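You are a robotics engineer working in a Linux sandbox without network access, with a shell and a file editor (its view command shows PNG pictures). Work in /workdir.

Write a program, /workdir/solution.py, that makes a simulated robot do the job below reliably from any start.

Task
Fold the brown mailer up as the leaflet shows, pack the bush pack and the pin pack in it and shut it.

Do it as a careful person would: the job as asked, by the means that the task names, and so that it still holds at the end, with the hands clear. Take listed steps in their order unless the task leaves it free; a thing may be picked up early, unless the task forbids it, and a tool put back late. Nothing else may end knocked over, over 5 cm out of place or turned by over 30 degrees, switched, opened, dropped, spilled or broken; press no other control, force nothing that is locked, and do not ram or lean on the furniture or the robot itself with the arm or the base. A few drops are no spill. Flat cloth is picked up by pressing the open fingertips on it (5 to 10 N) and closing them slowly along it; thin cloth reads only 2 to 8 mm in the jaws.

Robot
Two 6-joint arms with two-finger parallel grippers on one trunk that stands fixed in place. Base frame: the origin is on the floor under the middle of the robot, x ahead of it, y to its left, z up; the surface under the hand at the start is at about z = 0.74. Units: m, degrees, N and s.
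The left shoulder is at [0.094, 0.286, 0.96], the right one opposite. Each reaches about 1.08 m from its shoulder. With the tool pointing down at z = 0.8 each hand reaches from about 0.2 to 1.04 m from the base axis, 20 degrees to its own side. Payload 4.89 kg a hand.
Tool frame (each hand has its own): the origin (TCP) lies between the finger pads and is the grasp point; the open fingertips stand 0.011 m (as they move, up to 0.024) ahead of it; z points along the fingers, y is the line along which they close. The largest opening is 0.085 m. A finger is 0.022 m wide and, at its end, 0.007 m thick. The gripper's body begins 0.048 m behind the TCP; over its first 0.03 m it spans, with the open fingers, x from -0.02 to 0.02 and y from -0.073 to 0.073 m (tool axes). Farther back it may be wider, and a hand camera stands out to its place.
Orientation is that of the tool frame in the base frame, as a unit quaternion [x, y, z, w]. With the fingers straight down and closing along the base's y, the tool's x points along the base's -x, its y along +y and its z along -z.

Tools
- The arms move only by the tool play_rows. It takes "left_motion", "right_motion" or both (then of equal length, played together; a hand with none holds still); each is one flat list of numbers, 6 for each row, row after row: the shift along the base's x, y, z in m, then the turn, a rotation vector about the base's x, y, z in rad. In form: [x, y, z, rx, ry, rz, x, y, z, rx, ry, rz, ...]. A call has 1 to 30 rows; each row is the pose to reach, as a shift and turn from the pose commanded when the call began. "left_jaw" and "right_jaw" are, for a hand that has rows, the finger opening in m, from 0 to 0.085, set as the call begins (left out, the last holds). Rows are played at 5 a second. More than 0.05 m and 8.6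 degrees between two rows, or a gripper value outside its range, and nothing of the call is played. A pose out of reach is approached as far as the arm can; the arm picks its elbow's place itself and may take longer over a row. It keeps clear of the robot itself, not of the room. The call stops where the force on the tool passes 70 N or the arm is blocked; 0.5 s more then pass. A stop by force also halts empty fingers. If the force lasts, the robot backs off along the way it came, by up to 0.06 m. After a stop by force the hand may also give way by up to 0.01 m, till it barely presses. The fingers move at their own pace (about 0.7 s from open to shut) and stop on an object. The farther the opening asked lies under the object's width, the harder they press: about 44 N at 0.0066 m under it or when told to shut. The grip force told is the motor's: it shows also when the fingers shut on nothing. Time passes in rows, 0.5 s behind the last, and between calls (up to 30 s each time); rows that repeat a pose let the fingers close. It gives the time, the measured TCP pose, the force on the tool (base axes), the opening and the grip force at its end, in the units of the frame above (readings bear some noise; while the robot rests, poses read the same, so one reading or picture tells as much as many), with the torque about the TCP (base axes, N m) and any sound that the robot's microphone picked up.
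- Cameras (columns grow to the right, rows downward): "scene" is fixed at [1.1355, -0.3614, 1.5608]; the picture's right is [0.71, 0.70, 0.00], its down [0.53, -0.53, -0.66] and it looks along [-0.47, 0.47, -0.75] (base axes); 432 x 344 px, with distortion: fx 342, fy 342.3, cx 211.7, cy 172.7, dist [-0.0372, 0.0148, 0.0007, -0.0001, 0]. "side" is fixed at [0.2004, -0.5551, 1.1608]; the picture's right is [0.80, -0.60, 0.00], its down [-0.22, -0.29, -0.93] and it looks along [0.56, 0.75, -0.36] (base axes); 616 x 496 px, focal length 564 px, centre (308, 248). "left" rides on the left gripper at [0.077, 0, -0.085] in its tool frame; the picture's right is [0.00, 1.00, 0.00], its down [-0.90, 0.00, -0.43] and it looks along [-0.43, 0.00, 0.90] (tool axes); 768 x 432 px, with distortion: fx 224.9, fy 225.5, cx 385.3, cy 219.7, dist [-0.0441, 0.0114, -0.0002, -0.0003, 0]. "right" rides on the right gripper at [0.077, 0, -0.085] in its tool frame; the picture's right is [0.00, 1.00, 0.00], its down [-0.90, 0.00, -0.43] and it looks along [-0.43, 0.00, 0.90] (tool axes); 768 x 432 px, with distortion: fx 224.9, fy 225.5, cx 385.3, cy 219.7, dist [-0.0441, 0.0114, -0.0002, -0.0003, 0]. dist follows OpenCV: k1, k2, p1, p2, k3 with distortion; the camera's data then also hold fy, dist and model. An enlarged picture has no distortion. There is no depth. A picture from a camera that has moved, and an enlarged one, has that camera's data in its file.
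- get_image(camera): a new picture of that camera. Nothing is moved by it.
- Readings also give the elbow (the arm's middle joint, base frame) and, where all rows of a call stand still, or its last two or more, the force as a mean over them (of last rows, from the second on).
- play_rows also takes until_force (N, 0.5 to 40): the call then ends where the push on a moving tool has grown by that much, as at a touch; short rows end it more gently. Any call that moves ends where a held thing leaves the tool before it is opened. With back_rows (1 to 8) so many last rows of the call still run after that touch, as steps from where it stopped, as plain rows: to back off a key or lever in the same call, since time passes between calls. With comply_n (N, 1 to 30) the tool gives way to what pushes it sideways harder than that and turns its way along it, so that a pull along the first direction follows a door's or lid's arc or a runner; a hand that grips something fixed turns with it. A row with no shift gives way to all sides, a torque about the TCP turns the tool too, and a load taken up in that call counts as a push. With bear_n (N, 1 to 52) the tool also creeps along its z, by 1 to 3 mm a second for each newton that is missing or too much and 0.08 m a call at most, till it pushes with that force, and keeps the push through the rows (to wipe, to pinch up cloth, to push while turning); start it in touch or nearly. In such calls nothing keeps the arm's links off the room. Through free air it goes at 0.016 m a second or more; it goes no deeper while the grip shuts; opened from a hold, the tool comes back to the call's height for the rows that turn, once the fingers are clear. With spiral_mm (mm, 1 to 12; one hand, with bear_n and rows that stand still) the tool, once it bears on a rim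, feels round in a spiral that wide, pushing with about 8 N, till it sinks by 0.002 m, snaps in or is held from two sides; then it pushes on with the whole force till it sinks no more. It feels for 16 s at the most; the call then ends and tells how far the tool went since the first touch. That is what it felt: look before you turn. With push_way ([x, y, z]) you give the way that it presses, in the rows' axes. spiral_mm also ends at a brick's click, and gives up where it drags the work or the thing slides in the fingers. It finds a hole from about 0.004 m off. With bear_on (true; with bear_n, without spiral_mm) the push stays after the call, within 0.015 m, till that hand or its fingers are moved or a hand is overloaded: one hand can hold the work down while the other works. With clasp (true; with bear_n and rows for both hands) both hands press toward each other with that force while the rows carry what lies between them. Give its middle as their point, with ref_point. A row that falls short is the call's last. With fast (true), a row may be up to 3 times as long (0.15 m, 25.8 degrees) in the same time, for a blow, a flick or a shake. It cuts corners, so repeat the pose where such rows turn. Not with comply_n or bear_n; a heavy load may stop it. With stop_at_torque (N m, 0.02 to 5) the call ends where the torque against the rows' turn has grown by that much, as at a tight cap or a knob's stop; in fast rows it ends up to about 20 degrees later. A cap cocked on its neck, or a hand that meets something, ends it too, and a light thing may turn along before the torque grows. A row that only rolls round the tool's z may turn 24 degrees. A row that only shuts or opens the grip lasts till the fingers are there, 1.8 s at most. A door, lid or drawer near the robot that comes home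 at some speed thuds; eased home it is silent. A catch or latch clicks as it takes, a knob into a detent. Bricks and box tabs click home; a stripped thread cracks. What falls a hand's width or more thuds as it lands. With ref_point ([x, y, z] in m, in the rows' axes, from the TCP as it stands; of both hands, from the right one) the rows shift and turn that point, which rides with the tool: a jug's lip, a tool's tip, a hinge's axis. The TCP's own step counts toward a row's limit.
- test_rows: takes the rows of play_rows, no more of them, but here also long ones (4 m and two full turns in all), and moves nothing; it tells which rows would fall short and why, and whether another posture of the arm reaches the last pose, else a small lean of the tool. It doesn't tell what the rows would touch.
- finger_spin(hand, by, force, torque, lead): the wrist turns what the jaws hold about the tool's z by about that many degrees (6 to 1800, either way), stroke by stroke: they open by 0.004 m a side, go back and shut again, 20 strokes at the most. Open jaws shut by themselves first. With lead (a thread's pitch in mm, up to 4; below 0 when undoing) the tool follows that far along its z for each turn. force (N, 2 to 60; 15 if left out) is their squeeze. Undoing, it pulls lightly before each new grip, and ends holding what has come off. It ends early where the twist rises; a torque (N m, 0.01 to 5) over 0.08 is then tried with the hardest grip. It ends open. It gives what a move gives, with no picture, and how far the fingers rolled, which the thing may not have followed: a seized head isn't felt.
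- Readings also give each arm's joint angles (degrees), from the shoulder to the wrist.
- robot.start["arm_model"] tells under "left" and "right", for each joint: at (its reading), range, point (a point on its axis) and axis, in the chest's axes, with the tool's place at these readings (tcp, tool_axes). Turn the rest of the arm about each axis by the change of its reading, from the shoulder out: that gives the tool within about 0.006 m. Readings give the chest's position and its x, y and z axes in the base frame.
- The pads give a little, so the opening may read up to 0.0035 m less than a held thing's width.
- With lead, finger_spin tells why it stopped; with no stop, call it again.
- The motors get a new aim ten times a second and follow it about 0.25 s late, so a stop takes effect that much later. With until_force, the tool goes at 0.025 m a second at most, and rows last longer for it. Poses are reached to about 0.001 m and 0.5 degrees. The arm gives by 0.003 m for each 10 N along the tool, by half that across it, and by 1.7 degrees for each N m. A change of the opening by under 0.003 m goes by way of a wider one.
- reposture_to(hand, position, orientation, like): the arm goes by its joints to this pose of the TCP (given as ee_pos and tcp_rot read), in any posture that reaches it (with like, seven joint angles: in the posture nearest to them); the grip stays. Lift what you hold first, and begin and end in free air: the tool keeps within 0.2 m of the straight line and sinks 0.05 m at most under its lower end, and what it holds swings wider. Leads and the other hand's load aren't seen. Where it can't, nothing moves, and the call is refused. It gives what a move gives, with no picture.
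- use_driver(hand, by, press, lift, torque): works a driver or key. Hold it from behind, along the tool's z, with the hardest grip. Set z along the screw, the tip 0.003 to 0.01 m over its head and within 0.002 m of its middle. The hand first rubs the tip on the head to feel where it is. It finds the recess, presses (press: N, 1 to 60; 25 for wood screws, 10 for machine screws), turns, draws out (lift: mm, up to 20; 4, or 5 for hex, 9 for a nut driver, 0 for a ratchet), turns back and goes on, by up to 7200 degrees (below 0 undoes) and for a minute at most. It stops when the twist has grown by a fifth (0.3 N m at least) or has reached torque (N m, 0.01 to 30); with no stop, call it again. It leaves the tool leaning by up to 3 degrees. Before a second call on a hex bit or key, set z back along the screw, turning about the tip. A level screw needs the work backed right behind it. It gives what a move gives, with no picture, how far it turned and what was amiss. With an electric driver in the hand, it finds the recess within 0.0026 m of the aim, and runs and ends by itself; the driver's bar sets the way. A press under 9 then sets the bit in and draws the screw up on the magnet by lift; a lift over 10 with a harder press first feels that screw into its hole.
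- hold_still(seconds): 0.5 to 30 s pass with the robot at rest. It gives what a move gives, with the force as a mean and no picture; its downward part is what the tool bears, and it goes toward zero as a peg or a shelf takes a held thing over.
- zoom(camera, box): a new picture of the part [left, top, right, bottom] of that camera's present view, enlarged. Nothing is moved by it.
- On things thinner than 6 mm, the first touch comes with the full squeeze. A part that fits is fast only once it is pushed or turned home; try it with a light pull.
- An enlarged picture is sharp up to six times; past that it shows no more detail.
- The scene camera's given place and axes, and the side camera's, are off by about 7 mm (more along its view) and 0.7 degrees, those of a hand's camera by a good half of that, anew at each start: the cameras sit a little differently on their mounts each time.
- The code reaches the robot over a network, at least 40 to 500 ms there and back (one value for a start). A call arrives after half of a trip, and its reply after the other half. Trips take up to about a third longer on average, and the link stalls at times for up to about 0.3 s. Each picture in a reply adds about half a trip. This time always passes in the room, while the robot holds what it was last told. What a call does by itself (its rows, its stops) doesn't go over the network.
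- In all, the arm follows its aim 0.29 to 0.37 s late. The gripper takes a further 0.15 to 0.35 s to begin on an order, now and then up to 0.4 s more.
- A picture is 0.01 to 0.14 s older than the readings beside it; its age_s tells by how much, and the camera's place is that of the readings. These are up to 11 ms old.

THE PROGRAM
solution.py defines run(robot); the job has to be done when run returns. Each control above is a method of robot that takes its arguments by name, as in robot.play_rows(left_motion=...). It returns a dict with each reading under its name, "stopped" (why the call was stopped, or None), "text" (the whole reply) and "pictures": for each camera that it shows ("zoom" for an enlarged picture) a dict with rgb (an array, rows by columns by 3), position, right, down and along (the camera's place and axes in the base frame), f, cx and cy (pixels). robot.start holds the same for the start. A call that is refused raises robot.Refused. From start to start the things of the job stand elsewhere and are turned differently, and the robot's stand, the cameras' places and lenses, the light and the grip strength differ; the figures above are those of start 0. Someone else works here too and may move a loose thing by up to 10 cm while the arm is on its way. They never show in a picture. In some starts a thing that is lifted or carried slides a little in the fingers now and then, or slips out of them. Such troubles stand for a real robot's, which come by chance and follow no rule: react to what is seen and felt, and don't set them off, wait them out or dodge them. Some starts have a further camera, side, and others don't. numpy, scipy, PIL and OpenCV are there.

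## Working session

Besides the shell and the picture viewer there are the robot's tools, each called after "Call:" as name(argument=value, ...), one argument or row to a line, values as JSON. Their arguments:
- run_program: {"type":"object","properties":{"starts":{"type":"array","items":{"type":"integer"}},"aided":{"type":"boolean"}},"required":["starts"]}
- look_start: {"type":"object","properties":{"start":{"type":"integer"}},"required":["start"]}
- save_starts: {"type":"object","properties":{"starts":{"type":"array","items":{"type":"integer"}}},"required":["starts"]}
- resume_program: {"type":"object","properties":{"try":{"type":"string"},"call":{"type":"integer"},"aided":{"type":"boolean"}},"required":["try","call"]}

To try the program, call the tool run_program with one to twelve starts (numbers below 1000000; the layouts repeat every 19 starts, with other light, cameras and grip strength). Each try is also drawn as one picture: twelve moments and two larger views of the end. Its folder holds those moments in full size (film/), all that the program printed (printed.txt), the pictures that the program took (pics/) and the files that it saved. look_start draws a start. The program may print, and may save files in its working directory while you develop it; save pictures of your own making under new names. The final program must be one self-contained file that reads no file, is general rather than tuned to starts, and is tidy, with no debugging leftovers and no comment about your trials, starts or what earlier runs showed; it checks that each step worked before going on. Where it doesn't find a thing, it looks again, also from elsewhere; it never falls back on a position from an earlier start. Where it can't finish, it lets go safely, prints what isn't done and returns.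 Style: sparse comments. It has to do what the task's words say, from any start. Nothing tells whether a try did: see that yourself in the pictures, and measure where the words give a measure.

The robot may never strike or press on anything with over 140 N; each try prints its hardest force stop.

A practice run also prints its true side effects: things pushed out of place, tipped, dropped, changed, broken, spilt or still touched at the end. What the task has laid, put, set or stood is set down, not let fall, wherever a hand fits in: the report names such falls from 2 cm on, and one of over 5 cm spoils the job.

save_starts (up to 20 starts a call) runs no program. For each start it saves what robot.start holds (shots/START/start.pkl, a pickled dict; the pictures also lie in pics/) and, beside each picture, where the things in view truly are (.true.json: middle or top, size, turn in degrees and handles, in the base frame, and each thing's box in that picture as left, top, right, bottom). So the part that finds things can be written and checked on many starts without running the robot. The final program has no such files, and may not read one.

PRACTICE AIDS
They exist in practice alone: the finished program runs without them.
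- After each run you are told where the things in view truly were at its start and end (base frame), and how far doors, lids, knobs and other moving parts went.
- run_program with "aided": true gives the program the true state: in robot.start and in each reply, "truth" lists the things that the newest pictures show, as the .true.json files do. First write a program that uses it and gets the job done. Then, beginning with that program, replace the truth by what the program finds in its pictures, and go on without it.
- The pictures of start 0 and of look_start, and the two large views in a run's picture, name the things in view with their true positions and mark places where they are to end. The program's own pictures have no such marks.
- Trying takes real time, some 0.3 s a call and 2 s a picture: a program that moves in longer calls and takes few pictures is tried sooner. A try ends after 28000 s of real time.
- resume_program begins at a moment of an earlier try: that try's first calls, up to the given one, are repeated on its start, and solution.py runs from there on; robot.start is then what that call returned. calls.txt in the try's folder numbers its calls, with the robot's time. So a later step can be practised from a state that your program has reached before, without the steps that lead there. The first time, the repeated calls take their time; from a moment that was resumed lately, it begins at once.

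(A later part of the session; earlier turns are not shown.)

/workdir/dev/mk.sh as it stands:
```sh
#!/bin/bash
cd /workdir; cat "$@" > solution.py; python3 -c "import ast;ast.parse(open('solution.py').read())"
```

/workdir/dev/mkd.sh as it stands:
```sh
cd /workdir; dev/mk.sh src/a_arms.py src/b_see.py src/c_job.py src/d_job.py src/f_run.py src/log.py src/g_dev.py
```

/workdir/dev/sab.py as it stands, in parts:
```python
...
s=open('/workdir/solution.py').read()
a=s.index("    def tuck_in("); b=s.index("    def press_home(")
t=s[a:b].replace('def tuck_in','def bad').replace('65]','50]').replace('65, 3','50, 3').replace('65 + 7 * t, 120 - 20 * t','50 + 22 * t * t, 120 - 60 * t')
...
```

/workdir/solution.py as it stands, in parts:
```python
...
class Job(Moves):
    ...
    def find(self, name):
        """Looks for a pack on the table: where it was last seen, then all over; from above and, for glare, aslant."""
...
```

View /workdir/runs/045_start284/film.png

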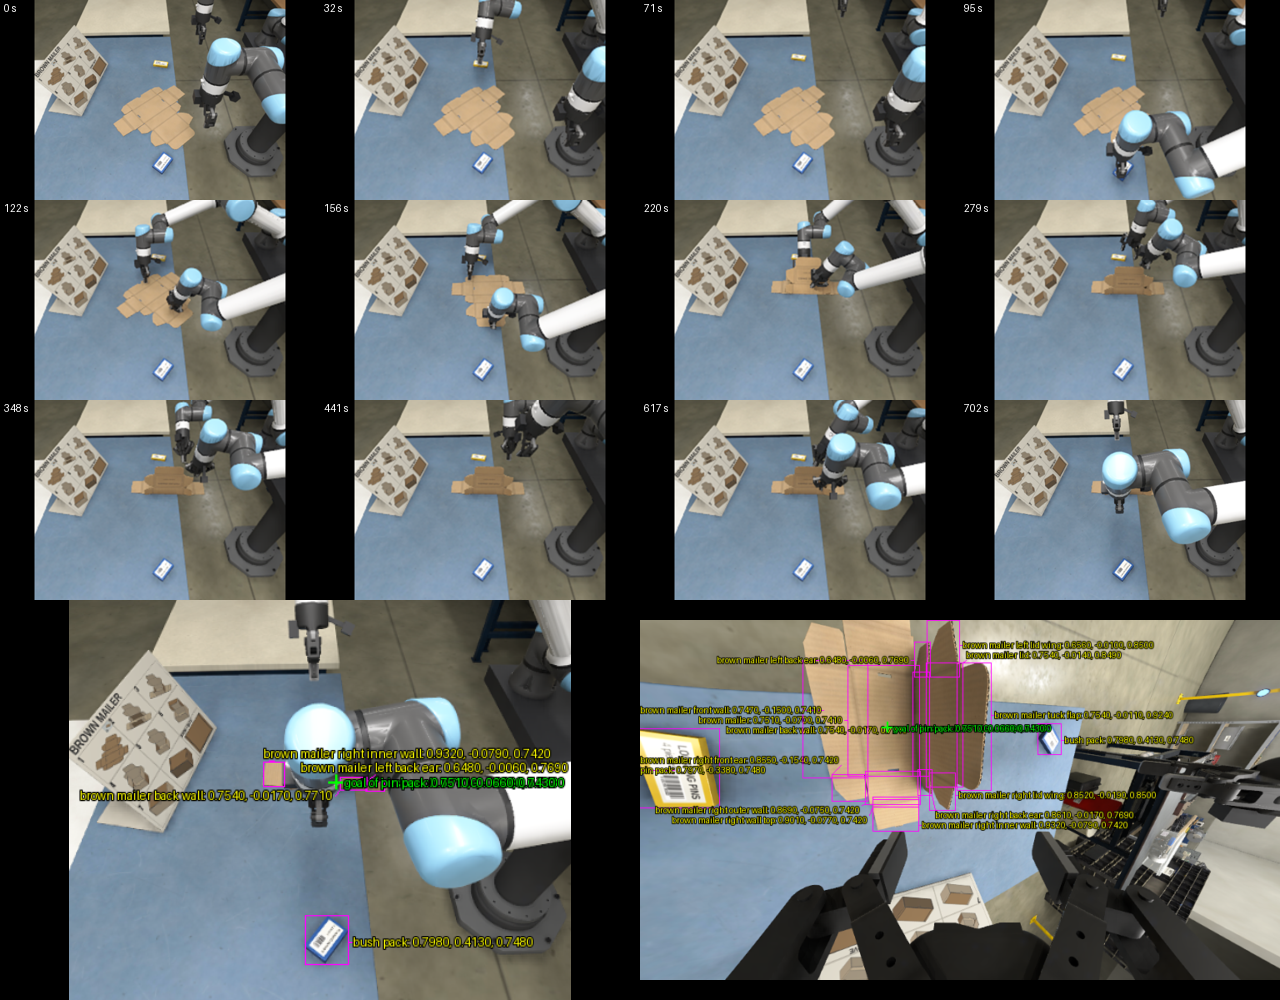

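```bash
cd /workdir; cat dev/sab.py; cat src/g_dev.py; cat src/log.py; cat dev/lg.py; sed -n 1,100p src/d_job.py
```

```text
# appends to a resume build: the first tuck_in lets the flap go too early, to practise the second attempt
import re,sys
s=open('/workdir/solution.py').read()
a=s.index("    def tuck_in("); b=s.index("    def press_home(")
t=s[a:b].replace('def tuck_in','def bad').replace('65]','50]').replace('65, 3','50, 3').replace('65 + 7 * t, 120 - 20 * t','50 + 22 * t * t, 120 - 60 * t')
s+='\nclass Job(Job):\n    spoil = %s\n'%sys.argv[1]+t+'''    def tuck_in(s, *a):
        s.spoil -= 1
        return s.bad(*a) if s.spoil >= 0 else super().tuck_in(*a)
'''
open('/workdir/solution.py','w').write(s)
_run, _Job = run, Job
class Job(_Job):
    def __init__(s, robot): robot.job = s; super().__init__(robot)
    def say(s, t): s.robot.f.write('%d # %s\n' % (s.robot.n, t)); s.robot.f.flush()
    def look(s, expected=None, offsets=FROM_ABOVE):
        n = s.robot.n; del SHARES[:]
        try: return super().look(expected, offsets)
        finally:
            t = s.robot.known.get('brown mailer'); e = ''
            if t: e = 'err %.1f,%.1f,%.1f' % (*(1000 * s.M[:2, :2].T @ (s.M[:2, 3] - t['centre'][:2])), (yaw_of(s.M) - t['yaw'] + 180) % 360 - 180)
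            s.say('look %.3f,%.3f,%.1f %s q %s %s' % (*s.M[:2, 3], yaw_of(s.M), e, ','.join('%.2f' % q for q in SHARES[1::2]), ' '.join('%s=%.0f/%.0f' % (''.join(w[0] for w in k.split()), s.angles[k], s.seen[k]) for k in dict.fromkeys(['back wall', 'front wall', *(expected or {})]) if k in (expected or {}) or s.angles[k])))
    def attempt(s, what, action, check, tries=3):
        count = [0]
        def act():
            count[0] += 1
            if count[0] > 1 and 'slide' not in what: print('retry', s.robot.n, what); s.say('RETRY ' + what)
            try: action()
            except Stopped as e: print('stopped', s.robot.n, what, str(e)[:80]); raise
        return super().attempt(what, act, check, tries)
    def survey(s):
        super().survey(); s.say('survey edge %.3f q %s %s' % (s.edge, SHARES, [np.round(1000 * m, 1).tolist() for m in s.mounts.values()]))
SHARES = []; _fit, _find_pack = fit, find_pack
def fit(*a, **k):
    r = _fit(*a, **k); SHARES.append(round(float(r[2]), 2)); return r
def find_pack(view, name, around, radius, floor=0):
    score, P = _find_pack(view, name, around, radius, floor); t = TAP.known.get(name)
    TAP.job.say('%s %.2f %.3f,%.3f,%.0f%s' % (name, score, *P[:2, 3], yaw_of(P), ' err %.0f' % (1000 * np.hypot(*(P[:2, 3] - t['centre'][:2]))) if t else '')); return score, P
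def run(robot):
    global TAP
    TAP = Tap(robot); _run(TAP)


import sys, json
EDGES = {0:.55,1:.55,2:.6,3:.6,4:.65,5:.55,6:.55,7:.65,8:.65,9:.55,10:.55,11:.6,12:.6,13:.6,14:.65,15:.6,16:.55,17:.6,18:.7}
STARTS = {0:(0.783,0.286),1:(0.737,0.139),2:(0.786,0.031),3:(0.713,0.04),4:(0.786,-0.015),5:(0.735,0.006),6:(0.71,0.037),7:(0.767,0.016),8:(0.758,0.027),9:(0.802,0.097),10:(0.757,-0.049),11:(0.783,-0.166),12:(0.788,-0.073),13:(0.788,0.138),14:(0.777,-0.059),15:(0.757,0.074),16:(0.804,0.004),17:(0.775,-0.006),18:(0.848,0.08)}
class Tap:
    def __init__(s, robot):
        s.r = robot; s.start = robot.start; s.Refused = robot.Refused; s.n = 0; s.known = {}; s.job = None; s.st = None
        s.f = open('log.txt', 'w'); s.g = open('looks.jsonl', 'w'); s.note(robot.start)
    def note(s, r):
        s.now = {t['name'].replace('brown mailer ', ''): t for t in r.get('truth', [])}; s.known.update(s.now)
    def where(s):
        f = sys._getframe(2); names = []
        while f:
            if f.f_code.co_name not in ('play', 'go', 'move', 'jaw', 'wait', 'call', 'run', 'work', 'where', 'attempt', 'act', 'fold', '<genexpr>', '<lambda>', '<dictcomp>', '<listcomp>') and f.f_code.co_filename == sys._getframe().f_code.co_filename: names.append(f.f_code.co_name)
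            f = f.f_back
        return '/'.join(names[::-1][-2:])
    def __getattr__(s, name):
        def call(**kw):
            r = getattr(s.r, name)(**kw); s.n += 1; s.note(r); j = s.job; w = s.where()
            M = getattr(j, 'M', None); M = np.eye(4) if M is None else M
            if name in ('get_image', 'zoom'):
                s.g.write(json.dumps(dict(call=s.n, camera=kw['camera'], M=M.tolist(), known={k: {q: v[q] for q in ('centre', 'yaw', 'tilt', 'now') if q in v} for k, v in s.known.items()}, fresh=list(s.now), tool=j.at(kw['camera']).tolist(), angles=getattr(j, 'angles', None), where=w)) + '\n'); s.g.flush()
            f = lambda v, d=0: ','.join('%.*f' % (d, x) for x in v)
            ang = ' '.join('%s=%.0f' % (''.join(x[0] for x in k.split()), v['now']) for k, v in sorted(s.now.items()) if 'now' in v and abs(v['now']) > 0.5)
            out = '%d %.0fs %s: %s' % (s.n, r.get('time_s', -1), w if name == 'play_rows' else w + '*' + name[:4], ang)
            for k in ('brown mailer', 'pin pack', 'bush pack'):
                m = s.now.get(k); st = m and (m['centre'], m['yaw'], m.get('tilt'))
                if m and st != s.__dict__.get(k): out += ' %s%s %s t%s' % (k[:3], *st); s.__dict__[k] = st
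            Mi = np.linalg.inv(M)
            for h in HANDS:
                if h + '_motion' in kw or name == 'hold_still':
                    out += ' |%s p%s F%s g%.1f' % (h[0], f(1000 * (Mi @ np.r_[r[h + '_ee_pos'], 1])[:3], 1), f(Mi[:3, :3] @ r[h + '_wrist_force'], 1), 1000 * r[h + '_finger_gap'])
                    if h + '_motion' in kw: out += ' e' + f(1000 * Mi[:3, :3] @ (r[h + '_ee_pos'] - j.aim[h][:3, 3] - kw[h + '_motion'][-6:-3]), 1)
            extra = [l for l in r['text'].split('\n') if not l.startswith(('left_', 'right_', 'chest', 'time_s', 'left joints', 'right joints'))] if name in ('play_rows', 'hold_still') else []
            s.f.write(out + ' ' + ' '.join('!! ' + x for x in extra if x) + '\n'); s.f.flush()
            return r
        return call
import sys,re
f=sys.argv[1]; a=int(sys.argv[2]) if len(sys.argv)>2 else 0; b=int(sys.argv[3]) if len(sys.argv)>3 else 9999; mode=sys.argv[4] if len(sys.argv)>4 else ''
last={}
for l in open('/workdir/runs/%s/log.txt'%f):
    n=int(l.split()[0])
    if not a<=n<=b: continue
    if l.split()[1]=='#':
        if 'n' not in mode: print(l.rstrip())
        continue
    if mode=='#': continue
    head,_,rest=l.rstrip().partition(': ')
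    rest,_,notes=rest.partition(' !! ')
    notes=notes.replace('the commanded pose is now the measured one','').replace('out of reach, approached as far as the arm can','OOR')
    notes=re.sub(r'stopped in row \d+ \(\w+ hand\): the held thing left the tool;','LEFT',notes); notes=re.sub(r'.*changed by as much.*','touch',notes)
    parts=rest.split(' |'); st=parts[0]; ang=dict(re.findall(r'(\w+)=(-?\d+)',st)); box=re.sub(r'\w+=-?\d+ ?','',st).strip()
    ch=' '.join('%s=%s'%(k,v) for k,v in ang.items() if abs(int(v)-last.get(k,0))>=2)
    last.update({k:int(v) for k,v in ang.items() if abs(int(v)-last.get(k,0))>=2})
    hands=[]
    for p in parts[1:]:
        m=re.match(r'(\w) p(\S+) F(\S+) g(\S+)(?: e(\S+))?',p); F=[float(x) for x in m.group(3).split(',')]; e=[float(x) for x in (m.group(5) or '0').split(',')]
        big=max(map(abs,F))>2.2 or max(map(abs,e))>3
        if big or mode=='v' or (0.5<float(m.group(4))<20): hands.append('%s p%s F%s g%s'%(m.group(1),','.join('%.0f'%float(x) for x in m.group(2).split(',')),','.join('%.0f'%x for x in F),m.group(4))+(' e'+','.join('%.0f'%x for x in e) if max(map(abs,e))>3 else ''))
    box=box.replace(', ',',').replace('.0 t',' t').replace(' t0','').replace('0.','.')
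    if mode=='b': hands=[]; 
    if ch or box or hands or notes or mode=='v': print(n,head.split(' ',2)[2].split('/')[-1],ch,box,*hands,notes[:150])


# ---------------------------------------------------------------- the job

MIDDLE = (0, 48)
PRESS_SPOTS = [(0, 235), (0, 165), (30, 235), (30, -80), (-30, -80)] + [
    (k * x, y) for k in (1, -1) for x, y in ((181, 0), (117, 0), (106, 76), (106, -76), (98, 163))]
ALL_ROUND = [((-0.05, 0.05, 0.27), 70), ((-0.1, 0.16, 0.3), 0), ((-0.16, -0.03, 0.24), -70)]
FROM_ABOVE = [(-0.13, 0.16, 0.30), (-0.17, 0.12, 0.36), (-0.05, 0.22, 0.36)]
FROM_THE_SIDE = [(-0.08, 0.27, 0.17), (-0.14, 0.25, 0.22), (-0.13, 0.16, 0.30)]


class Job(Moves):
    def __init__(self, robot):
        super().__init__(robot)
        self.mounts = {h: np.zeros(6) for h in HANDS}
        self.angles = self.seen = dict.fromkeys(CREASES, 0)
        self.M = self.edge = self.holder = None
        self.views, self.packs = [], {}

    # looking

    def photograph(self, poses):
        self.go(poses, dict.fromkeys(poses, 85), hold=2)
        for h in poses:
            self.aim[h] = blend(self.aim[h], self.at(h), 0.25)
        return [View(self.robot.get_image(camera=h)['pictures'][h], h, self.mounts[h]) for h in poses]

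    def survey(self):
        """Finds the flat blank, the table's edge and the packs, and calibrates the hand cameras on the blank."""
        for x, height in ((0.75, 0.36), (0.68, 0.42), (0.82, 0.42)):
            for mount in self.mounts.values():
                mount[:] = 0
            views = self.photograph({h: viewpoint([x, 0.2 * k, TABLE], [-0.15, 0.1 * k, height])
                                     for h, k in SIDE.items()})
            M = search(views, on_table(0.77, 0, 0), self.angles, 0.36, 180)
            middle = np.clip(point(M, MIDDLE), [0.6, -0.1, 0], [0.88, 0.1, 1])
            for h, k in SIDE.items():
                self.move(OTHER[h], HOME[OTHER[h]])
                for offset, roll in ALL_ROUND:
                    views += self.photograph({h: viewpoint(middle, np.multiply(offset, [1, k, 1]), roll * k)})
            self.move('right', HOME['right'])
            self.M, _, share = fit(views, search(views, M, self.angles, 0.04, 20), self.angles, calibrate=True)
            self.views, self.edge = views, table_edge(views)
            if share > 0.75 and self.edge:
                break
        else:
            raise Trouble('the flat mailer was not found')
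        for name in PACKS:
            if not self.spot(name):
                self.find(name)

    def look(self, expected=None, offsets=FROM_ABOVE):
        """Measures the mailer with the free hands. expected: the angles of the creases that were just worked."""
        expected = expected or {}
        flat = self.angles['back wall'] < 20 and not expected
        target = point(self.M, MIDDLE) if flat else self.M[:3, 3] + [0.02, 0, 0.03]
        for x, y, z in offsets:
            views = self.photograph({h: viewpoint(target, [x, y * SIDE[h], z]) for h in HANDS if h != self.holder})
            hoped = {**self.angles, **expected}
            for guess, distance in ((hoped, 0), (hoped, 0.16), (self.angles, 0.16)):
                first = fit(views, search(views, self.M, guess, distance, 70) if distance else self.M, guess)
                angles = read_creases(views, first[0], self.angles, expected)
                M, seen, share = fit(views, first[0], angles)
                if first[2] > share + 0.04:
                    (M, seen, share), angles = first, guess
                if share > 0.78:
                    self.M, self.seen, self.views = M, seen, views
                    self.angles = {**angles, **{k: seen[k] for k in expected}}
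                    return angles
        raise Trouble('the mailer could not be made out')

    def nearer_hand(self, p):
        return 'left' if p[1] > point(self.M, MIDDLE)[1] else 'right'

    def spot(self, name):
        """Notes where the last pictures show the pack on the table, if they do."""
        for view in self.views:
            score, P = find_pack(view, name, np.array([self.edge + 0.22, 0]), [0.2, 0.65])
            if score > 0.45:
                self.packs[name] = P
                return True

    def find(self, name):
        """Looks for a pack on the table: where it was last seen, then all over; from above and, for glare, aslant."""
        close, high, aslant = (-0.07, 0.02, 0.22), (-0.11, 0.04, 0.35), (-0.24, 0, 0.32)
        sweep = [np.array([self.edge + 0.18, y, TABLE]) for y in (-0.45, -0.2, 0.2, 0.45)]
        stands = [(p, offset) for offset in (high, aslant) for p in sweep]
        if name in self.packs:
            stands = [(self.packs[name][:3, 3], offset) for offset in (close, high, aslant)] + stands
        for p, (x, y, z) in stands:
            hand = self.nearer_hand(p)
            self.move(OTHER[hand], HOME[OTHER[hand]])
            view, = self.photograph({hand: viewpoint(p, [x, y * SIDE[hand], z])})
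            score, P = find_pack(view, name, p, 0.3)
            if score > 0.4:
                self.packs[name] = P
                return P
        raise Trouble('the %s was not found' % name)
```

```bash
cd /workdir; cat src/a_arms.py; sed -n 318,345p src/c_job.py
```

```text
"""Folds the brown mailer, packs it and shuts it.

Poses are 4x4 matrices in the base frame (m). Places on the mailer are in mm in its own frame:
origin in the middle of its floor, X toward its right side wall, Y toward the lid, Z up.
"""
import re
from contextlib import suppress

import cv2
import numpy as np
from scipy.spatial.transform import Rotation

X, Y, Z = np.eye(3)
TABLE = 0.74
HANDS = ('left', 'right')
OTHER = {'left': 'right', 'right': 'left'}
SIDE = {'left': 1, 'right': -1}
DOWN = np.diag([-1.0, 1.0, -1.0])


class Trouble(Exception):
    pass


class Stopped(Trouble):
    pass


# ---------------------------------------------------------------- geometry

def unit(v):
    return np.asarray(v, float) / np.linalg.norm(v)


def cs(deg):
    return np.cos(np.radians(deg)), np.sin(np.radians(deg))


def span(a, b, step=8):
    return np.linspace(a, b, int(np.ceil(abs(b - a) / step)) + 1)


def rot(axis, deg):
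    return Rotation.from_rotvec(unit(axis) * np.radians(deg)).as_matrix()


def pose(p, R=np.eye(3)):
    T = np.eye(4)
    T[:3, :3], T[:3, 3] = R, p
    return T


def on_table(x, y, yaw):
    return pose([x, y, TABLE], rot(Z, yaw))


def yaw_of(T):
    return np.degrees(np.arctan2(T[1, 0], T[0, 0]))


def frame(z, x):
    z = unit(z)
    x = unit(np.asarray(x, float) - np.dot(x, z) * z)
    return np.column_stack([x, np.cross(z, x), z])


def turn(A, B):
    return Rotation.from_matrix(B[:3, :3] @ A[:3, :3].T).as_rotvec()


def apart(A, B):
    return np.linalg.norm(A[:3, 3] - B[:3, 3]), np.degrees(np.linalg.norm(turn(A, B)))


def blend(A, B, t):
    R = Rotation.from_rotvec(t * turn(A, B)).as_matrix() @ A[:3, :3]
    return pose(A[:3, 3] + t * (B[:3, 3] - A[:3, 3]), R)


def between(A, B, t):
    """Blends lean and roll separately, so that the wrist never rolls through its dead zone."""
    def split(T):
        axis = np.cross(-Z, T[:3, 2])
        lean = axis / max(np.linalg.norm(axis), 1e-9) * np.arccos(np.clip(-T[2, 2], -1, 1))
        return np.r_[T[:3, 3], lean, yaw_of(Rotation.from_rotvec(-lean).as_matrix() @ T[:3, :3] @ DOWN)]
    p = (1 - t) * split(A) + t * split(B)
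    return pose(p[:3], Rotation.from_rotvec(p[3:6]).as_matrix() @ rot(Z, p[6]) @ DOWN)


def point(M, p):
    return M[:3, :3] @ np.r_[p, 0][:3] / 1000 + M[:3, 3]


def lift(T, mm):
    return pose([0, 0, mm / 1000]) @ T


def shift(M, T, mm):
    return pose(M[:3, :3] @ mm / 1000) @ T


def tip_depth(gap):
    return np.sqrt(57.5 ** 2 - (gap / 2 - 5.7) ** 2) - 33.2


def tool(M, tip, up, camera, gap=0, touch=None, y=0):
    """The TCP pose that puts the fingertips at tip; with touch, their corner meets a face with that normal."""
    R = frame(-np.asarray(up, float), camera)
    reach = np.array([0, y, tip_depth(gap)])
    if touch is not None:
        reach[:2] -= np.array([10, 6.5]) * np.tanh(6 * (R.T @ touch)[:2])
    return M @ pose((np.asarray(tip, float) - R @ reach) / 1000, R)


def viewpoint(target, offset, roll=0):
    """The TCP pose from which the hand camera, at target + offset, sees the target beside the fingers."""
    R = frame(-np.asarray(offset, float), rot(Z, roll) @ -X) @ rot(Y, 8)
    return pose(np.add(target, offset) - R @ [0.077, 0, -0.085], R)


def reach(hand, p):
    return np.hypot(p[0] - 0.06, p[1] - 0.42 * SIDE[hand])


HOME = {h: pose([0.55, 0.4 * SIDE[h], 1.03], DOWN) for h in HANDS}


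# ---------------------------------------------------------------- arms

class Arms:
    def __init__(self, robot):
        self.robot = robot
        self.last = robot.start
        self.aim = {h: self.at(h) for h in HANDS}
        self.heard = ''

    def at(self, hand):
        return pose(self.last[hand + '_ee_pos'], Rotation.from_quat(self.last[hand + '_tcp_rot']).as_matrix())

    def gap(self, hand):
        return 1000 * self.last[hand + '_finger_gap']

    def wait(self, seconds):
        self.last = self.robot.hold_still(seconds=seconds)

    def play(self, rows, jaws, options):
        """Plays up to 30 rows; returns how many are done with, or None after a wanted touch."""
        args = {h + '_jaw': gap / 1000 for h, gap in jaws.items()}
        for h, poses in rows.items():
            steps = [np.r_[T[:3, 3] - self.aim[h][:3, 3], turn(self.aim[h], T)] for T in poses]
            args[h + '_motion'] = np.round(np.ravel(steps), 6).tolist()
        self.last = self.robot.play_rows(**args, **options)
        text, count = self.last['text'], len(next(iter(rows.values())))
        self.heard += ' '.join(line for line in text.split('\n') if 'heard' in line)
        if not self.last['stopped'] and 'out of reach' not in text:
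            self.aim.update({h: poses[-1] for h, poses in rows.items()})
            return count
        if "on the row's line" in text:
            for h, poses in rows.items():
                way, here = [self.aim[h]] + poses, self.at(h)
                passed = [blend(A, B, t) for A, B in zip(way, way[1:]) for t in np.linspace(0, 1, 21)]
                self.aim[h] = min(passed, key=lambda T: np.dot(apart(T, here), [1, 0.001]))
            return None
        self.aim.update({h: self.at(h) for h in rows})
        if 'left the tool' in text:
            return min(int(re.search(r'row (\d+)', text).group(1)), count) - 1
        raise Stopped(self.last['stopped'] or 'a pose is out of reach')

    def go(self, paths, jaws=None, step=40, turn_step=8, hold=0, **options):
        """Moves the hands together through their poses, by at most step mm and turn_step degrees a row."""
        jaws = jaws or {}
        paths = {h: p if isinstance(p, list) else [p] for h, p in paths.items()}
        while True:
            legs = max(len(p) for p in paths.values())
            ways = {h: [self.aim[h]] + p + p[-1:] * (legs - len(p)) for h, p in paths.items()}
            rows = {h: [] for h in ways}
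            for i in range(legs):
                count = 1
                for way in ways.values():
                    leg = [between(way[i], way[i + 1], t) for t in np.linspace(0, 1, 7)]
                    length, angle = 6 * np.max([apart(A, B) for A, B in zip(leg, leg[1:])], 0)
                    count = max(count, int(np.ceil(max(1000 * length / step, angle / turn_step) - 1e-6)))
                for h, way in ways.items():
                    rows[h] += [between(way[i], way[i + 1], (j + 1) / count) for j in range(count)]
            rows = {h: r + r[-1:] * hold for h, r in rows.items()}
            done = self.play({h: r[:30] for h, r in rows.items()}, jaws, options)
            if done is None:
                return
            paths, jaws, hold = {h: r[done:] for h, r in rows.items()}, {}, 0
            if not all(paths.values()):
                return

    def move(self, hand, path, jaw=None, **options):
        self.go({hand: path}, {} if jaw is None else {hand: jaw}, **options)

    def jaw(self, hand, gap, rows=4):
        self.move(hand, [self.aim[hand]] * rows, gap)
            self.move(hand, [front(-70, 100), above(100), above(75)], step=20)
            press_lid()
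        T = self.aim[other]
        self.go({hand: above(200), other: [shift(M, T, [-sx * 130, 12, 40]), shift(M, T, [-sx * 150, -60, 150])]})

    def put_in(self, hand, width, floor, middle):
        """Carries the held pack low to the box, over its front corner, and sets it down inside.

        On the box's floor it goes crosswise, since that deep the fingers only fit along the box.
        """
        M, sx = self.M, -SIDE[hand]
        camera = -Y if floor < 10 else X * np.sign(self.aim[hand][:3, 0] @ M[:3, 0] or 1)

        def at(x, y, z):
            return tool(M, [x, y, z], Z, camera, width)
        self.move(hand, at(sx * 175, -35, 22), step=30, turn_step=6)
        if self.gap(hand) > width - 8:
            self.move(hand, [at(sx * 165, -35, 80), at(middle, -35, 80), at(middle, 1, 76), at(middle, 1, floor + 27)],
                      step=25, hold=1)
            if self.gap(hand) > width - 8:
                self.move(hand, at(middle, 1, floor + 5), step=2, until_force=4)
                self.jaw(hand, width + 7, 3)
            self.move(hand, [at(middle, -4, 65), at(middle, -35, 90)], step=25)
        self.move(hand, [lift(self.aim[hand], 40), at(sx * 110, -70, 200)])
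```

```bash
cd /workdir; sh dev/mkd.sh; cat >> solution.py <<'EOF'

class Job(Job):
    def fill(s):
        global find_pack
        real = find_pack
        find_pack = lambda *a: (0, real(*a)[1])
        try: s.find("bush pack")
        except Trouble as e: print("blind search:", e)
        find_pack = lambda *a: (0, real(*a)[1]) if a[3] == 0.14 else real(*a)
        super().fill()
EOF
python3 dev/sab.py 1; python3 -c "import ast;ast.parse(open('/workdir/solution.py').read())"
```

```text
(no output)
```

Call:
run_program(
  starts=[284,285,287],
  aided=true,
)

```text
start 284: the program ran to its end; ended at 1112 s after 437 calls; force stops 0; side effects: none; picture: runs/046_start284/film.png
truly, at the start (base frame, m): brown mailer middle [0.848, 0.08, 0.741], turned 39.0 degrees; bush pack middle [0.8, 0.383, 0.748], turned 51.0 degrees; brown mailer inside top [0.845, 0.083, 0.743], turned 39.0 degrees; pin pack middle [0.785, -0.271, 0.748], turned -13.0 degrees; brown mailer tuck flap middle [0.701, 0.263, 0.741], turned to -0.0 degrees (shut 90.0, open 0.0); brown mailer lid middle [0.748, 0.204, 0.741], turned to -0.0 degrees (shut 90.0, open 0.0); brown mailer left lid wing middle [0.671, 0.143, 0.741], turned to 0.0 degrees (shut 90.0, open 0.0); brown mailer right lid wing middle [0.825, 0.266, 0.741], turned to 0.0 degrees (shut 90.0, open 0.0); brown mailer left inner wall middle [0.706, -0.033, 0.741], turned to -0.0 degrees (shut 90.0, open 0.0); brown mailer back wall middle [0.797, 0.143, 0.741], turned to -0.0 degrees (shut 90.0, open 0.0); brown mailer left wall top middle [0.731, -0.014, 0.741], turned to -0.0 degrees (shut 90.0, open 0.0); brown mailer left back ear middle [0.714, 0.075, 0.741], turned to 0.0 degrees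 (shut 90.0, open 0.0); brown mailer right back ear middle [0.882, 0.209, 0.741], turned to 0.0 degrees (shut 90.0, open 0.0); brown mailer left outer wall middle [0.756, 0.007, 0.741], turned to -0.0 degrees (shut 90.0, open 0.0); brown mailer left front ear middle [0.813, -0.049, 0.741], turned to -0.0 degrees (shut 90.0, open 0.0); brown mailer right outer wall middle [0.94, 0.153, 0.741], turned to -0.0 degrees (shut 90.0, open 0.0)
truly, at the end (base frame, m): brown mailer middle [0.761, 0.081, 0.741], turned -93.0 degrees; bush pack middle [0.761, 0.079, 0.751], turned -3.0 degrees; brown mailer inside top [0.765, 0.08, 0.743], turned -93.0 degrees; pin pack middle [0.763, 0.079, 0.767], turned -92.0 degrees; brown mailer tuck flap middle [0.707, 0.084, 0.863], turned to 21.9 degrees (shut 90.0, open 0.0); brown mailer left lid wing middle [0.764, 0.156, 0.811], turned to 94.5 degrees (shut 90.0, open 0.0); brown mailer left wall top middle [0.766, 0.166, 0.8], turned to 88.0 degrees (shut 90.0, open 0.0); brown mailer left front ear middle [0.736, 0.167, 0.769], turned to 89.4 degrees (shut 90.0, open 0.0); brown mailer left outer wall middle [0.766, 0.169, 0.771], turned to 89.5 degrees (shut 90.0, open 0.0); brown mailer left inner wall middle [0.765, 0.162, 0.772], turned to 91.3 degrees (shut 90.0, open 0.0); brown mailer left back ear middle [0.795, 0.164, 0.769], turned to 89.4 degrees (shut 90.0, open 0.0); brown mailer lid middle [0.772, 0.08, 0.828], turned to 55.8 degrees (shut 90.0, open 0.0); brown mailer front wall middle [0.709, 0.084, 0.77], turned to 89.0 degrees (shut 90.0, open 0.0)
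truly, parts that move: brown mailer tuck flap turns from 90 (shut) to 0 (open) degrees: -0 at the start, -3.9 to 119.2 on the way, 21.9 at the end; brown mailer lid turns from 90 (shut) to 0 (open) degrees: -0 at the start, -41.1 to 91.9 on the way, 55.8 at the end; brown mailer left lid wing turns from 90 (shut) to 0 (open) degrees: 0 at the start, 0 to 162.9 on the way, 94.5 at the end; brown mailer right lid wing turns from 90 (shut) to 0 (open) degrees: 0 at the start, 0 to 159.2 on the way, 92.2 at the end; brown mailer left inner wall turns from 90 (shut) to 0 (open) degrees: -0 at the start, -0 to 108.9 on the way, 91.3 at the end; brown mailer back wall turns from 90 (shut) to 0 (open) degrees: -0 at the start, -0 to 153.4 on the way, 89 at the end; brown mailer left wall top turns from 90 (shut) to 0 (open) degrees: -0 at the start, -0 to 99.2 on the way, 88 at the end; brown mailer left back ear turns from 90 (shut) to 0 (open) degrees: 0 at the start, -48.2 to 151.8 on the way, 89.4 at the end
blind search: the bush pack was not found
retry 375 shut the lid
retry 393 shut the lid
retry 411 shut the lid
Not done: shutting it (could not shut the lid).

start 285: the program ran to its end; ended at 907 s after 416 calls; force stops 0; side effects: none; picture: runs/046_start285/film.png
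truly, at the start (base frame, m): brown mailer middle [0.783, 0.286, 0.741], turned -179.0 degrees; bush pack middle [0.693, 0.479, 0.748], turned 139.0 degrees; brown mailer inside top [0.783, 0.282, 0.743], turned -179.0 degrees; pin pack middle [0.756, -0.219, 0.748], turned 145.0 degrees; brown mailer right lid wing middle [0.689, 0.124, 0.741], turned to 0.0 degrees (shut 90.0, open 0.0); brown mailer tuck flap middle [0.789, 0.051, 0.741], turned to -0.0 degrees (shut 90.0, open 0.0); brown mailer right front ear middle [0.674, 0.362, 0.741], turned to -0.0 degrees (shut 90.0, open 0.0); brown mailer right inner wall middle [0.602, 0.281, 0.741], turned to -0.0 degrees (shut 90.0, open 0.0); brown mailer right wall top middle [0.633, 0.282, 0.741], turned to -0.0 degrees (shut 90.0, open 0.0); brown mailer lid middle [0.787, 0.126, 0.741], turned to -0.0 degrees (shut 90.0, open 0.0); brown mailer right back ear middle [0.678, 0.204, 0.741], turned to 0.0 degrees (shut 90.0, open 0.0); brown mailer right outer wall middle [0.666, 0.283, 0.741], turned to -0.0 degrees (shut 90.0, open 0.0); brown mailer front wall middle [0.781, 0.366, 0.741], turned to 0.0 degrees (shut 90.0, open 0.0); brown mailer back wall middle [0.785, 0.205, 0.741], turned to -0.0 degrees (shut 90.0, open 0.0)
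truly, at the end (base frame, m): brown mailer middle [0.655, 0.079, 0.741], turned -91.0 degrees; bush pack middle [0.655, 0.077, 0.751], turned 179.0 degrees; brown mailer inside top [0.659, 0.079, 0.743], turned -91.0 degrees; pin pack middle [0.655, 0.077, 0.767], turned 90.0 degrees; brown mailer left wall top middle [0.656, 0.164, 0.799], turned to 91.6 degrees (shut 90.0, open 0.0); brown mailer left front ear middle [0.627, 0.164, 0.769], turned to 89.4 degrees (shut 90.0, open 0.0); brown mailer left outer wall middle [0.656, 0.167, 0.771], turned to 89.5 degrees (shut 90.0, open 0.0); brown mailer left inner wall middle [0.656, 0.16, 0.771], turned to 87.7 degrees (shut 90.0, open 0.0); brown mailer left lid wing middle [0.657, 0.155, 0.776], turned to 92.8 degrees (shut 90.0, open 0.0); brown mailer left back ear middle [0.685, 0.163, 0.769], turned to 89.4 degrees (shut 90.0, open 0.0); brown mailer lid middle [0.655, 0.079, 0.797], turned to 91.9 degrees (shut 90.0, open 0.0); brown mailer front wall middle [0.603, 0.079, 0.77], turned to 89.7 degrees (shut 90.0, open 0.0); brown mailer tuck flap middle [0.606, 0.079, 0.769], turned to 87.6 degrees (shut 90.0, open 0.0); brown mailer back wall middle [0.706, 0.078, 0.771], turned to 90.7 degrees (shut 90.0, open 0.0)
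truly, parts that move: brown mailer right lid wing turns from 90 (shut) to 0 (open) degrees: 0 at the start, 0 to 163.2 on the way, 94.7 at the end; brown mailer tuck flap turns from 90 (shut) to 0 (open) degrees: -0 at the start, -3.3 to 119.8 on the way, 87.6 at the end; brown mailer right front ear turns from 90 (shut) to 0 (open) degrees: -0 at the start, -27.8 to 155.1 on the way, 89.4 at the end; brown mailer right inner wall turns from 90 (shut) to 0 (open) degrees: -0 at the start, -0 to 108.4 on the way, 90.1 at the end; brown mailer right wall top turns from 90 (shut) to 0 (open) degrees: -0 at the start, -0 to 99.2 on the way, 89.2 at the end; brown mailer lid turns from 90 (shut) to 0 (open) degrees: -0 at the start, -39.9 to 91.9 on the way, 91.9 at the end; brown mailer right back ear turns from 90 (shut) to 0 (open) degrees: 0 at the start, -44 to 147.7 on the way, 89.4 at the end; brown mailer right outer wall turns from 90 (shut) to 0 (open) degrees: -0 at the start, -0 to 90.4 on the way, 89.5 at the end
blind search: the bush pack was not found
retry 384 shut the lid

start 287: the program ran to its end; ended at 1040 s after 407 calls; force stops 0; side effects: none; picture: runs/046_start287/film.png
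truly, at the start (base frame, m): brown mailer middle [0.786, 0.031, 0.741], turned -118.0 degrees; bush pack middle [0.66, 0.268, 0.748], turned -89.0 degrees; brown mailer inside top [0.789, 0.029, 0.743], turned -118.0 degrees; pin pack middle [0.802, -0.314, 0.748], turned -54.0 degrees; brown mailer right inner wall middle [0.7, -0.129, 0.741], turned to -0.0 degrees (shut 90.0, open 0.0); brown mailer right wall top middle [0.715, -0.101, 0.741], turned to -0.0 degrees (shut 90.0, open 0.0); brown mailer left front ear middle [0.767, 0.163, 0.741], turned to -0.0 degrees (shut 90.0, open 0.0); brown mailer right outer wall middle [0.73, -0.073, 0.741], turned to -0.0 degrees (shut 90.0, open 0.0); brown mailer front wall middle [0.715, 0.069, 0.741], turned to 0.0 degrees (shut 90.0, open 0.0); brown mailer right front ear middle [0.665, -0.027, 0.741], turned to -0.0 degrees (shut 90.0, open 0.0); brown mailer right back ear middle [0.805, -0.101, 0.741], turned to 0.0 degrees (shut 90.0, open 0.0); brown mailer left outer wall middle [0.841, 0.134, 0.741], turned to -0.0 degrees (shut 90.0, open 0.0); brown mailer left wall top middle [0.856, 0.163, 0.741], turned to -0.0 degrees (shut 90.0, open 0.0); brown mailer left inner wall middle [0.871, 0.191, 0.741], turned to -0.0 degrees (shut 90.0, open 0.0); brown mailer right lid wing middle [0.88, -0.131, 0.741], turned to 0.0 degrees (shut 90.0, open 0.0); brown mailer left back ear middle [0.906, 0.088, 0.741], turned to 0.0 degrees (shut 90.0, open 0.0)
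truly, at the end (base frame, m): brown mailer middle [0.709, 0.08, 0.741], turned -90.0 degrees; bush pack middle [0.711, 0.081, 0.751], turned 0.0 degrees; brown mailer inside top [0.713, 0.08, 0.743], turned -90.0 degrees; pin pack middle [0.711, 0.079, 0.767], turned -90.0 degrees; brown mailer left wall top middle [0.709, 0.165, 0.799], turned to 90.9 degrees (shut 90.0, open 0.0); brown mailer left front ear middle [0.68, 0.165, 0.769], turned to 89.4 degrees (shut 90.0, open 0.0); brown mailer left outer wall middle [0.709, 0.169, 0.771], turned to 89.5 degrees (shut 90.0, open 0.0); brown mailer left inner wall middle [0.709, 0.161, 0.771], turned to 88.4 degrees (shut 90.0, open 0.0); brown mailer left lid wing middle [0.71, 0.156, 0.776], turned to 92.8 degrees (shut 90.0, open 0.0); brown mailer left back ear middle [0.737, 0.165, 0.769], turned to 89.4 degrees (shut 90.0, open 0.0); brown mailer front wall middle [0.657, 0.08, 0.77], turned to 89.4 degrees (shut 90.0, open 0.0); brown mailer lid middle [0.71, 0.08, 0.797], turned to 91.6 degrees (shut 90.0, open 0.0); brown mailer tuck flap middle [0.66, 0.08, 0.769], turned to 87.9 degrees (shut 90.0, open 0.0)
truly, parts that move: brown mailer right inner wall turns from 90 (shut) to 0 (open) degrees: -0 at the start, -0 to 108.9 on the way, 87.8 at the end; brown mailer right wall top turns from 90 (shut) to 0 (open) degrees: -0 at the start, -0.1 to 99.3 on the way, 91.5 at the end; brown mailer left front ear turns from 90 (shut) to 0 (open) degrees: -0 at the start, -44.5 to 156.6 on the way, 89.4 at the end; brown mailer right outer wall turns from 90 (shut) to 0 (open) degrees: -0 at the start, -0 to 90.4 on the way, 89.5 at the end; brown mailer front wall turns from 90 (shut) to 0 (open) degrees: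 0 at the start, 0 to 152.7 on the way, 89.4 at the end; brown mailer right front ear turns from 90 (shut) to 0 (open) degrees: -0 at the start, -44.5 to 155.1 on the way, 89.4 at the end; brown mailer right back ear turns from 90 (shut) to 0 (open) degrees: 0 at the start, -48.8 to 151.8 on the way, 89.4 at the end; brown mailer left outer wall turns from 90 (shut) to 0 (open) degrees: -0 at the start, -1.5 to 90.4 on the way, 89.5 at the end
blind search: the bush pack was not found
retry 375 shut the lid
```

```bash
cd /workdir; python3 dev/lg.py 046_start284 345 440
```

```text
345 photograph lfe=89 liw=90 llw=95 low=90 lwt=89 l=-19 rfe=89 riw=88 rlw=92 row=90 rwt=92 tf=49  
347 # look 0.768,0.081,-89.6 err -0.1,-1.0,0.4 q 0.99 bw=89/85 fw=84/88
347 # pin pack 0.81 0.770,0.081,-90 err 0
347 # pin pack 0.73 0.768,0.081,-90 err 2
347 # pin pack 0.81 0.770,0.081,-90 err 0
347 # pin pack 0.73 0.768,0.081,-90 err 2
348 hold bw=84 fw=90 rbe=89  
349 pinch_side   r p88,-48,97 F-0,-0,-0 g31.9 e3,-1,1 
351 pinch_side  pin[.77,.08,.767] -89 bus[.769,.08,.751] 1 r p86,-32,60 F0,-1,2 g9.4 
352 lid_forward lbe=89  
353 lid_forward bw=91 l=19 tf=47 bro[.768,.081,.741] -89 pin[.768,.08,.767] -88 bus[.768,.08,.751] 1 l p-73,30,158 F0,2,1 g0.0 e-2,3,2 
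354 lid_forward l=3 bro[.769,.081,.741] -90 pin[.77,.08,.767] -89 bus[.769,.08,.751] 1 
355 photograph  bro[.769,.081,.742] -90 
356 photograph*get_  bro[.769,.081,.741] -90 
356 # look 0.768,0.081,-89.6 err 0.1,-0.7,0.4 q 0.95 bw=89/91 fw=84/87 l=3/3 f=46/46
357 bad  bro[.769,.081,.742] -90 
358 bad l=5 tf=104 bro[.769,.081,.741] -90 l p9,34,170 F2,-2,4 g50.8 e-1,2,3 
359 bad tf=116  l p9,29,166 F1,-1,2 g34.0 
362 backstop l=3  
363 backstop   r p42,68,43 F-1,3,-0 g0.0 
364 bad l=45 tf=119 pin[.769,.08,.767] -89 l p9,-31,120 F-1,-2,4 g34.5 
365 bad l=67 tf=72 bro[.768,.081,.741] -90 l p9,-34,109 F-1,-0,3 g33.8 
366 bad tf=70 bro[.765,.081,.741] -90 pin[.766,.08,.767] -89 bus[.765,.08,.751] 1 
367 bad l=84 tf=58  l p9,-43,83 F2,1,7 g60.7 e-1,2,4 
368 bad l=65  
369 bad bw=86 l=78 tf=70 bus[.766,.08,.751] 0 
370 press_lid l=92 tf=8  l p9,-33,86 F-0,-2,12 g0.0 e-1,2,6 
371 press_lid bw=88 l=85 tf=31  
372 press_home l=54  
375 # look 0.765,0.080,-90.0 err 0.6,-0.2,-0.0 q 0.97 bw=89/89 fw=84/90 l=53/53 f=30/30
375 # RETRY shut the lid
378 backstop  bro[.764,.081,.741] -91 pin[.765,.08,.767] -90 bus[.764,.08,.751] 0 
379 tuck_in tf=34  
380 tuck_in l=79 tf=45 bus[.764,.079,.751] 0 
381 tuck_in l=81  l p9,-41,113 F0,-3,2 g33.9 
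382 tuck_in bw=90 l=86  
383 tuck_in l=77  
384 tuck_in l=70  
385 tuck_in l=86 tf=39  l p8,-43,82 F-0,-0,5 g60.4 
386 tuck_in l=68  
387 tuck_in bw=88 l=77 rwt=90 tf=45 bro[.763,.081,.741] -91 pin[.765,.079,.767] -91 bus[.763,.079,.751] -1 
388 press_lid l=92 tf=4 bus[.764,.079,.751] -1 l p9,-33,86 F-3,-2,12 g0.0 e-1,2,6 
389 press_lid l=85 tf=26  
390 press_home l=56 bro[.763,.08,.741] -91 pin[.764,.079,.767] -91 bus[.763,.079,.751] -1 
393 # look 0.762,0.080,-91.2 err -0.2,-0.8,-0.2 q 0.95 bw=89/89 fw=84/90 l=56/56 f=25/25
393 # RETRY shut the lid
396 backstop  bro[.761,.08,.741] -92 pin[.763,.079,.767] -91 bus[.761,.079,.751] -1 
397 tuck_in tf=31  
398 tuck_in l=82 tf=40 bus[.762,.079,.751] -1 
400 tuck_in bw=90 l=86 pin[.762,.079,.767] -91 bus[.761,.079,.751] -1 
401 tuck_in l=77  
402 tuck_in l=69 pin[.763,.079,.767] -91 
403 tuck_in l=86 tf=34  l p9,-44,82 F-1,-0,5 g61.1 
404 tuck_in l=70  
405 tuck_in bw=88 l=76 tf=40 bro[.761,.081,.741] -92 bus[.762,.079,.751] -2 
406 press_lid l=91 tf=3  l p10,-34,86 F-1,-3,13 g0.4 e0,1,6 
407 press_lid l=84 tf=23  
408 press_home l=56  
411 # look 0.761,0.080,-92.1 err 0.6,-0.1,-0.1 q 0.97 bw=89/90 fw=84/89 l=55/55 f=23/23
411 # RETRY shut the lid
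414 backstop  bro[.761,.081,.741] -93 pin[.763,.079,.767] -92 bus[.761,.079,.751] -2 
415 tuck_in tf=35  
416 tuck_in l=82 tf=37  
418 tuck_in bw=90 l=85  
419 tuck_in l=77  
420 tuck_in l=70  
421 tuck_in l=87 tf=33  l p10,-44,82 F-0,-1,4 g60.8 
422 tuck_in l=70  
423 tuck_in bw=88 l=77 riw=90 tf=37 bus[.761,.079,.751] -3 
424 press_lid l=91 tf=2  l p9,-34,86 F-1,-3,13 g0.1 e-1,1,6 
425 press_lid l=85 tf=22  
426 press_home l=56  r p194,8,195 F0,-0,1 g0.0 e1,1,3 
429 # look 0.760,0.080,-93.2 err 0.8,-1.0,-0.2 q 0.97 bw=89/90 fw=84/89 l=55/55 f=22/22
```

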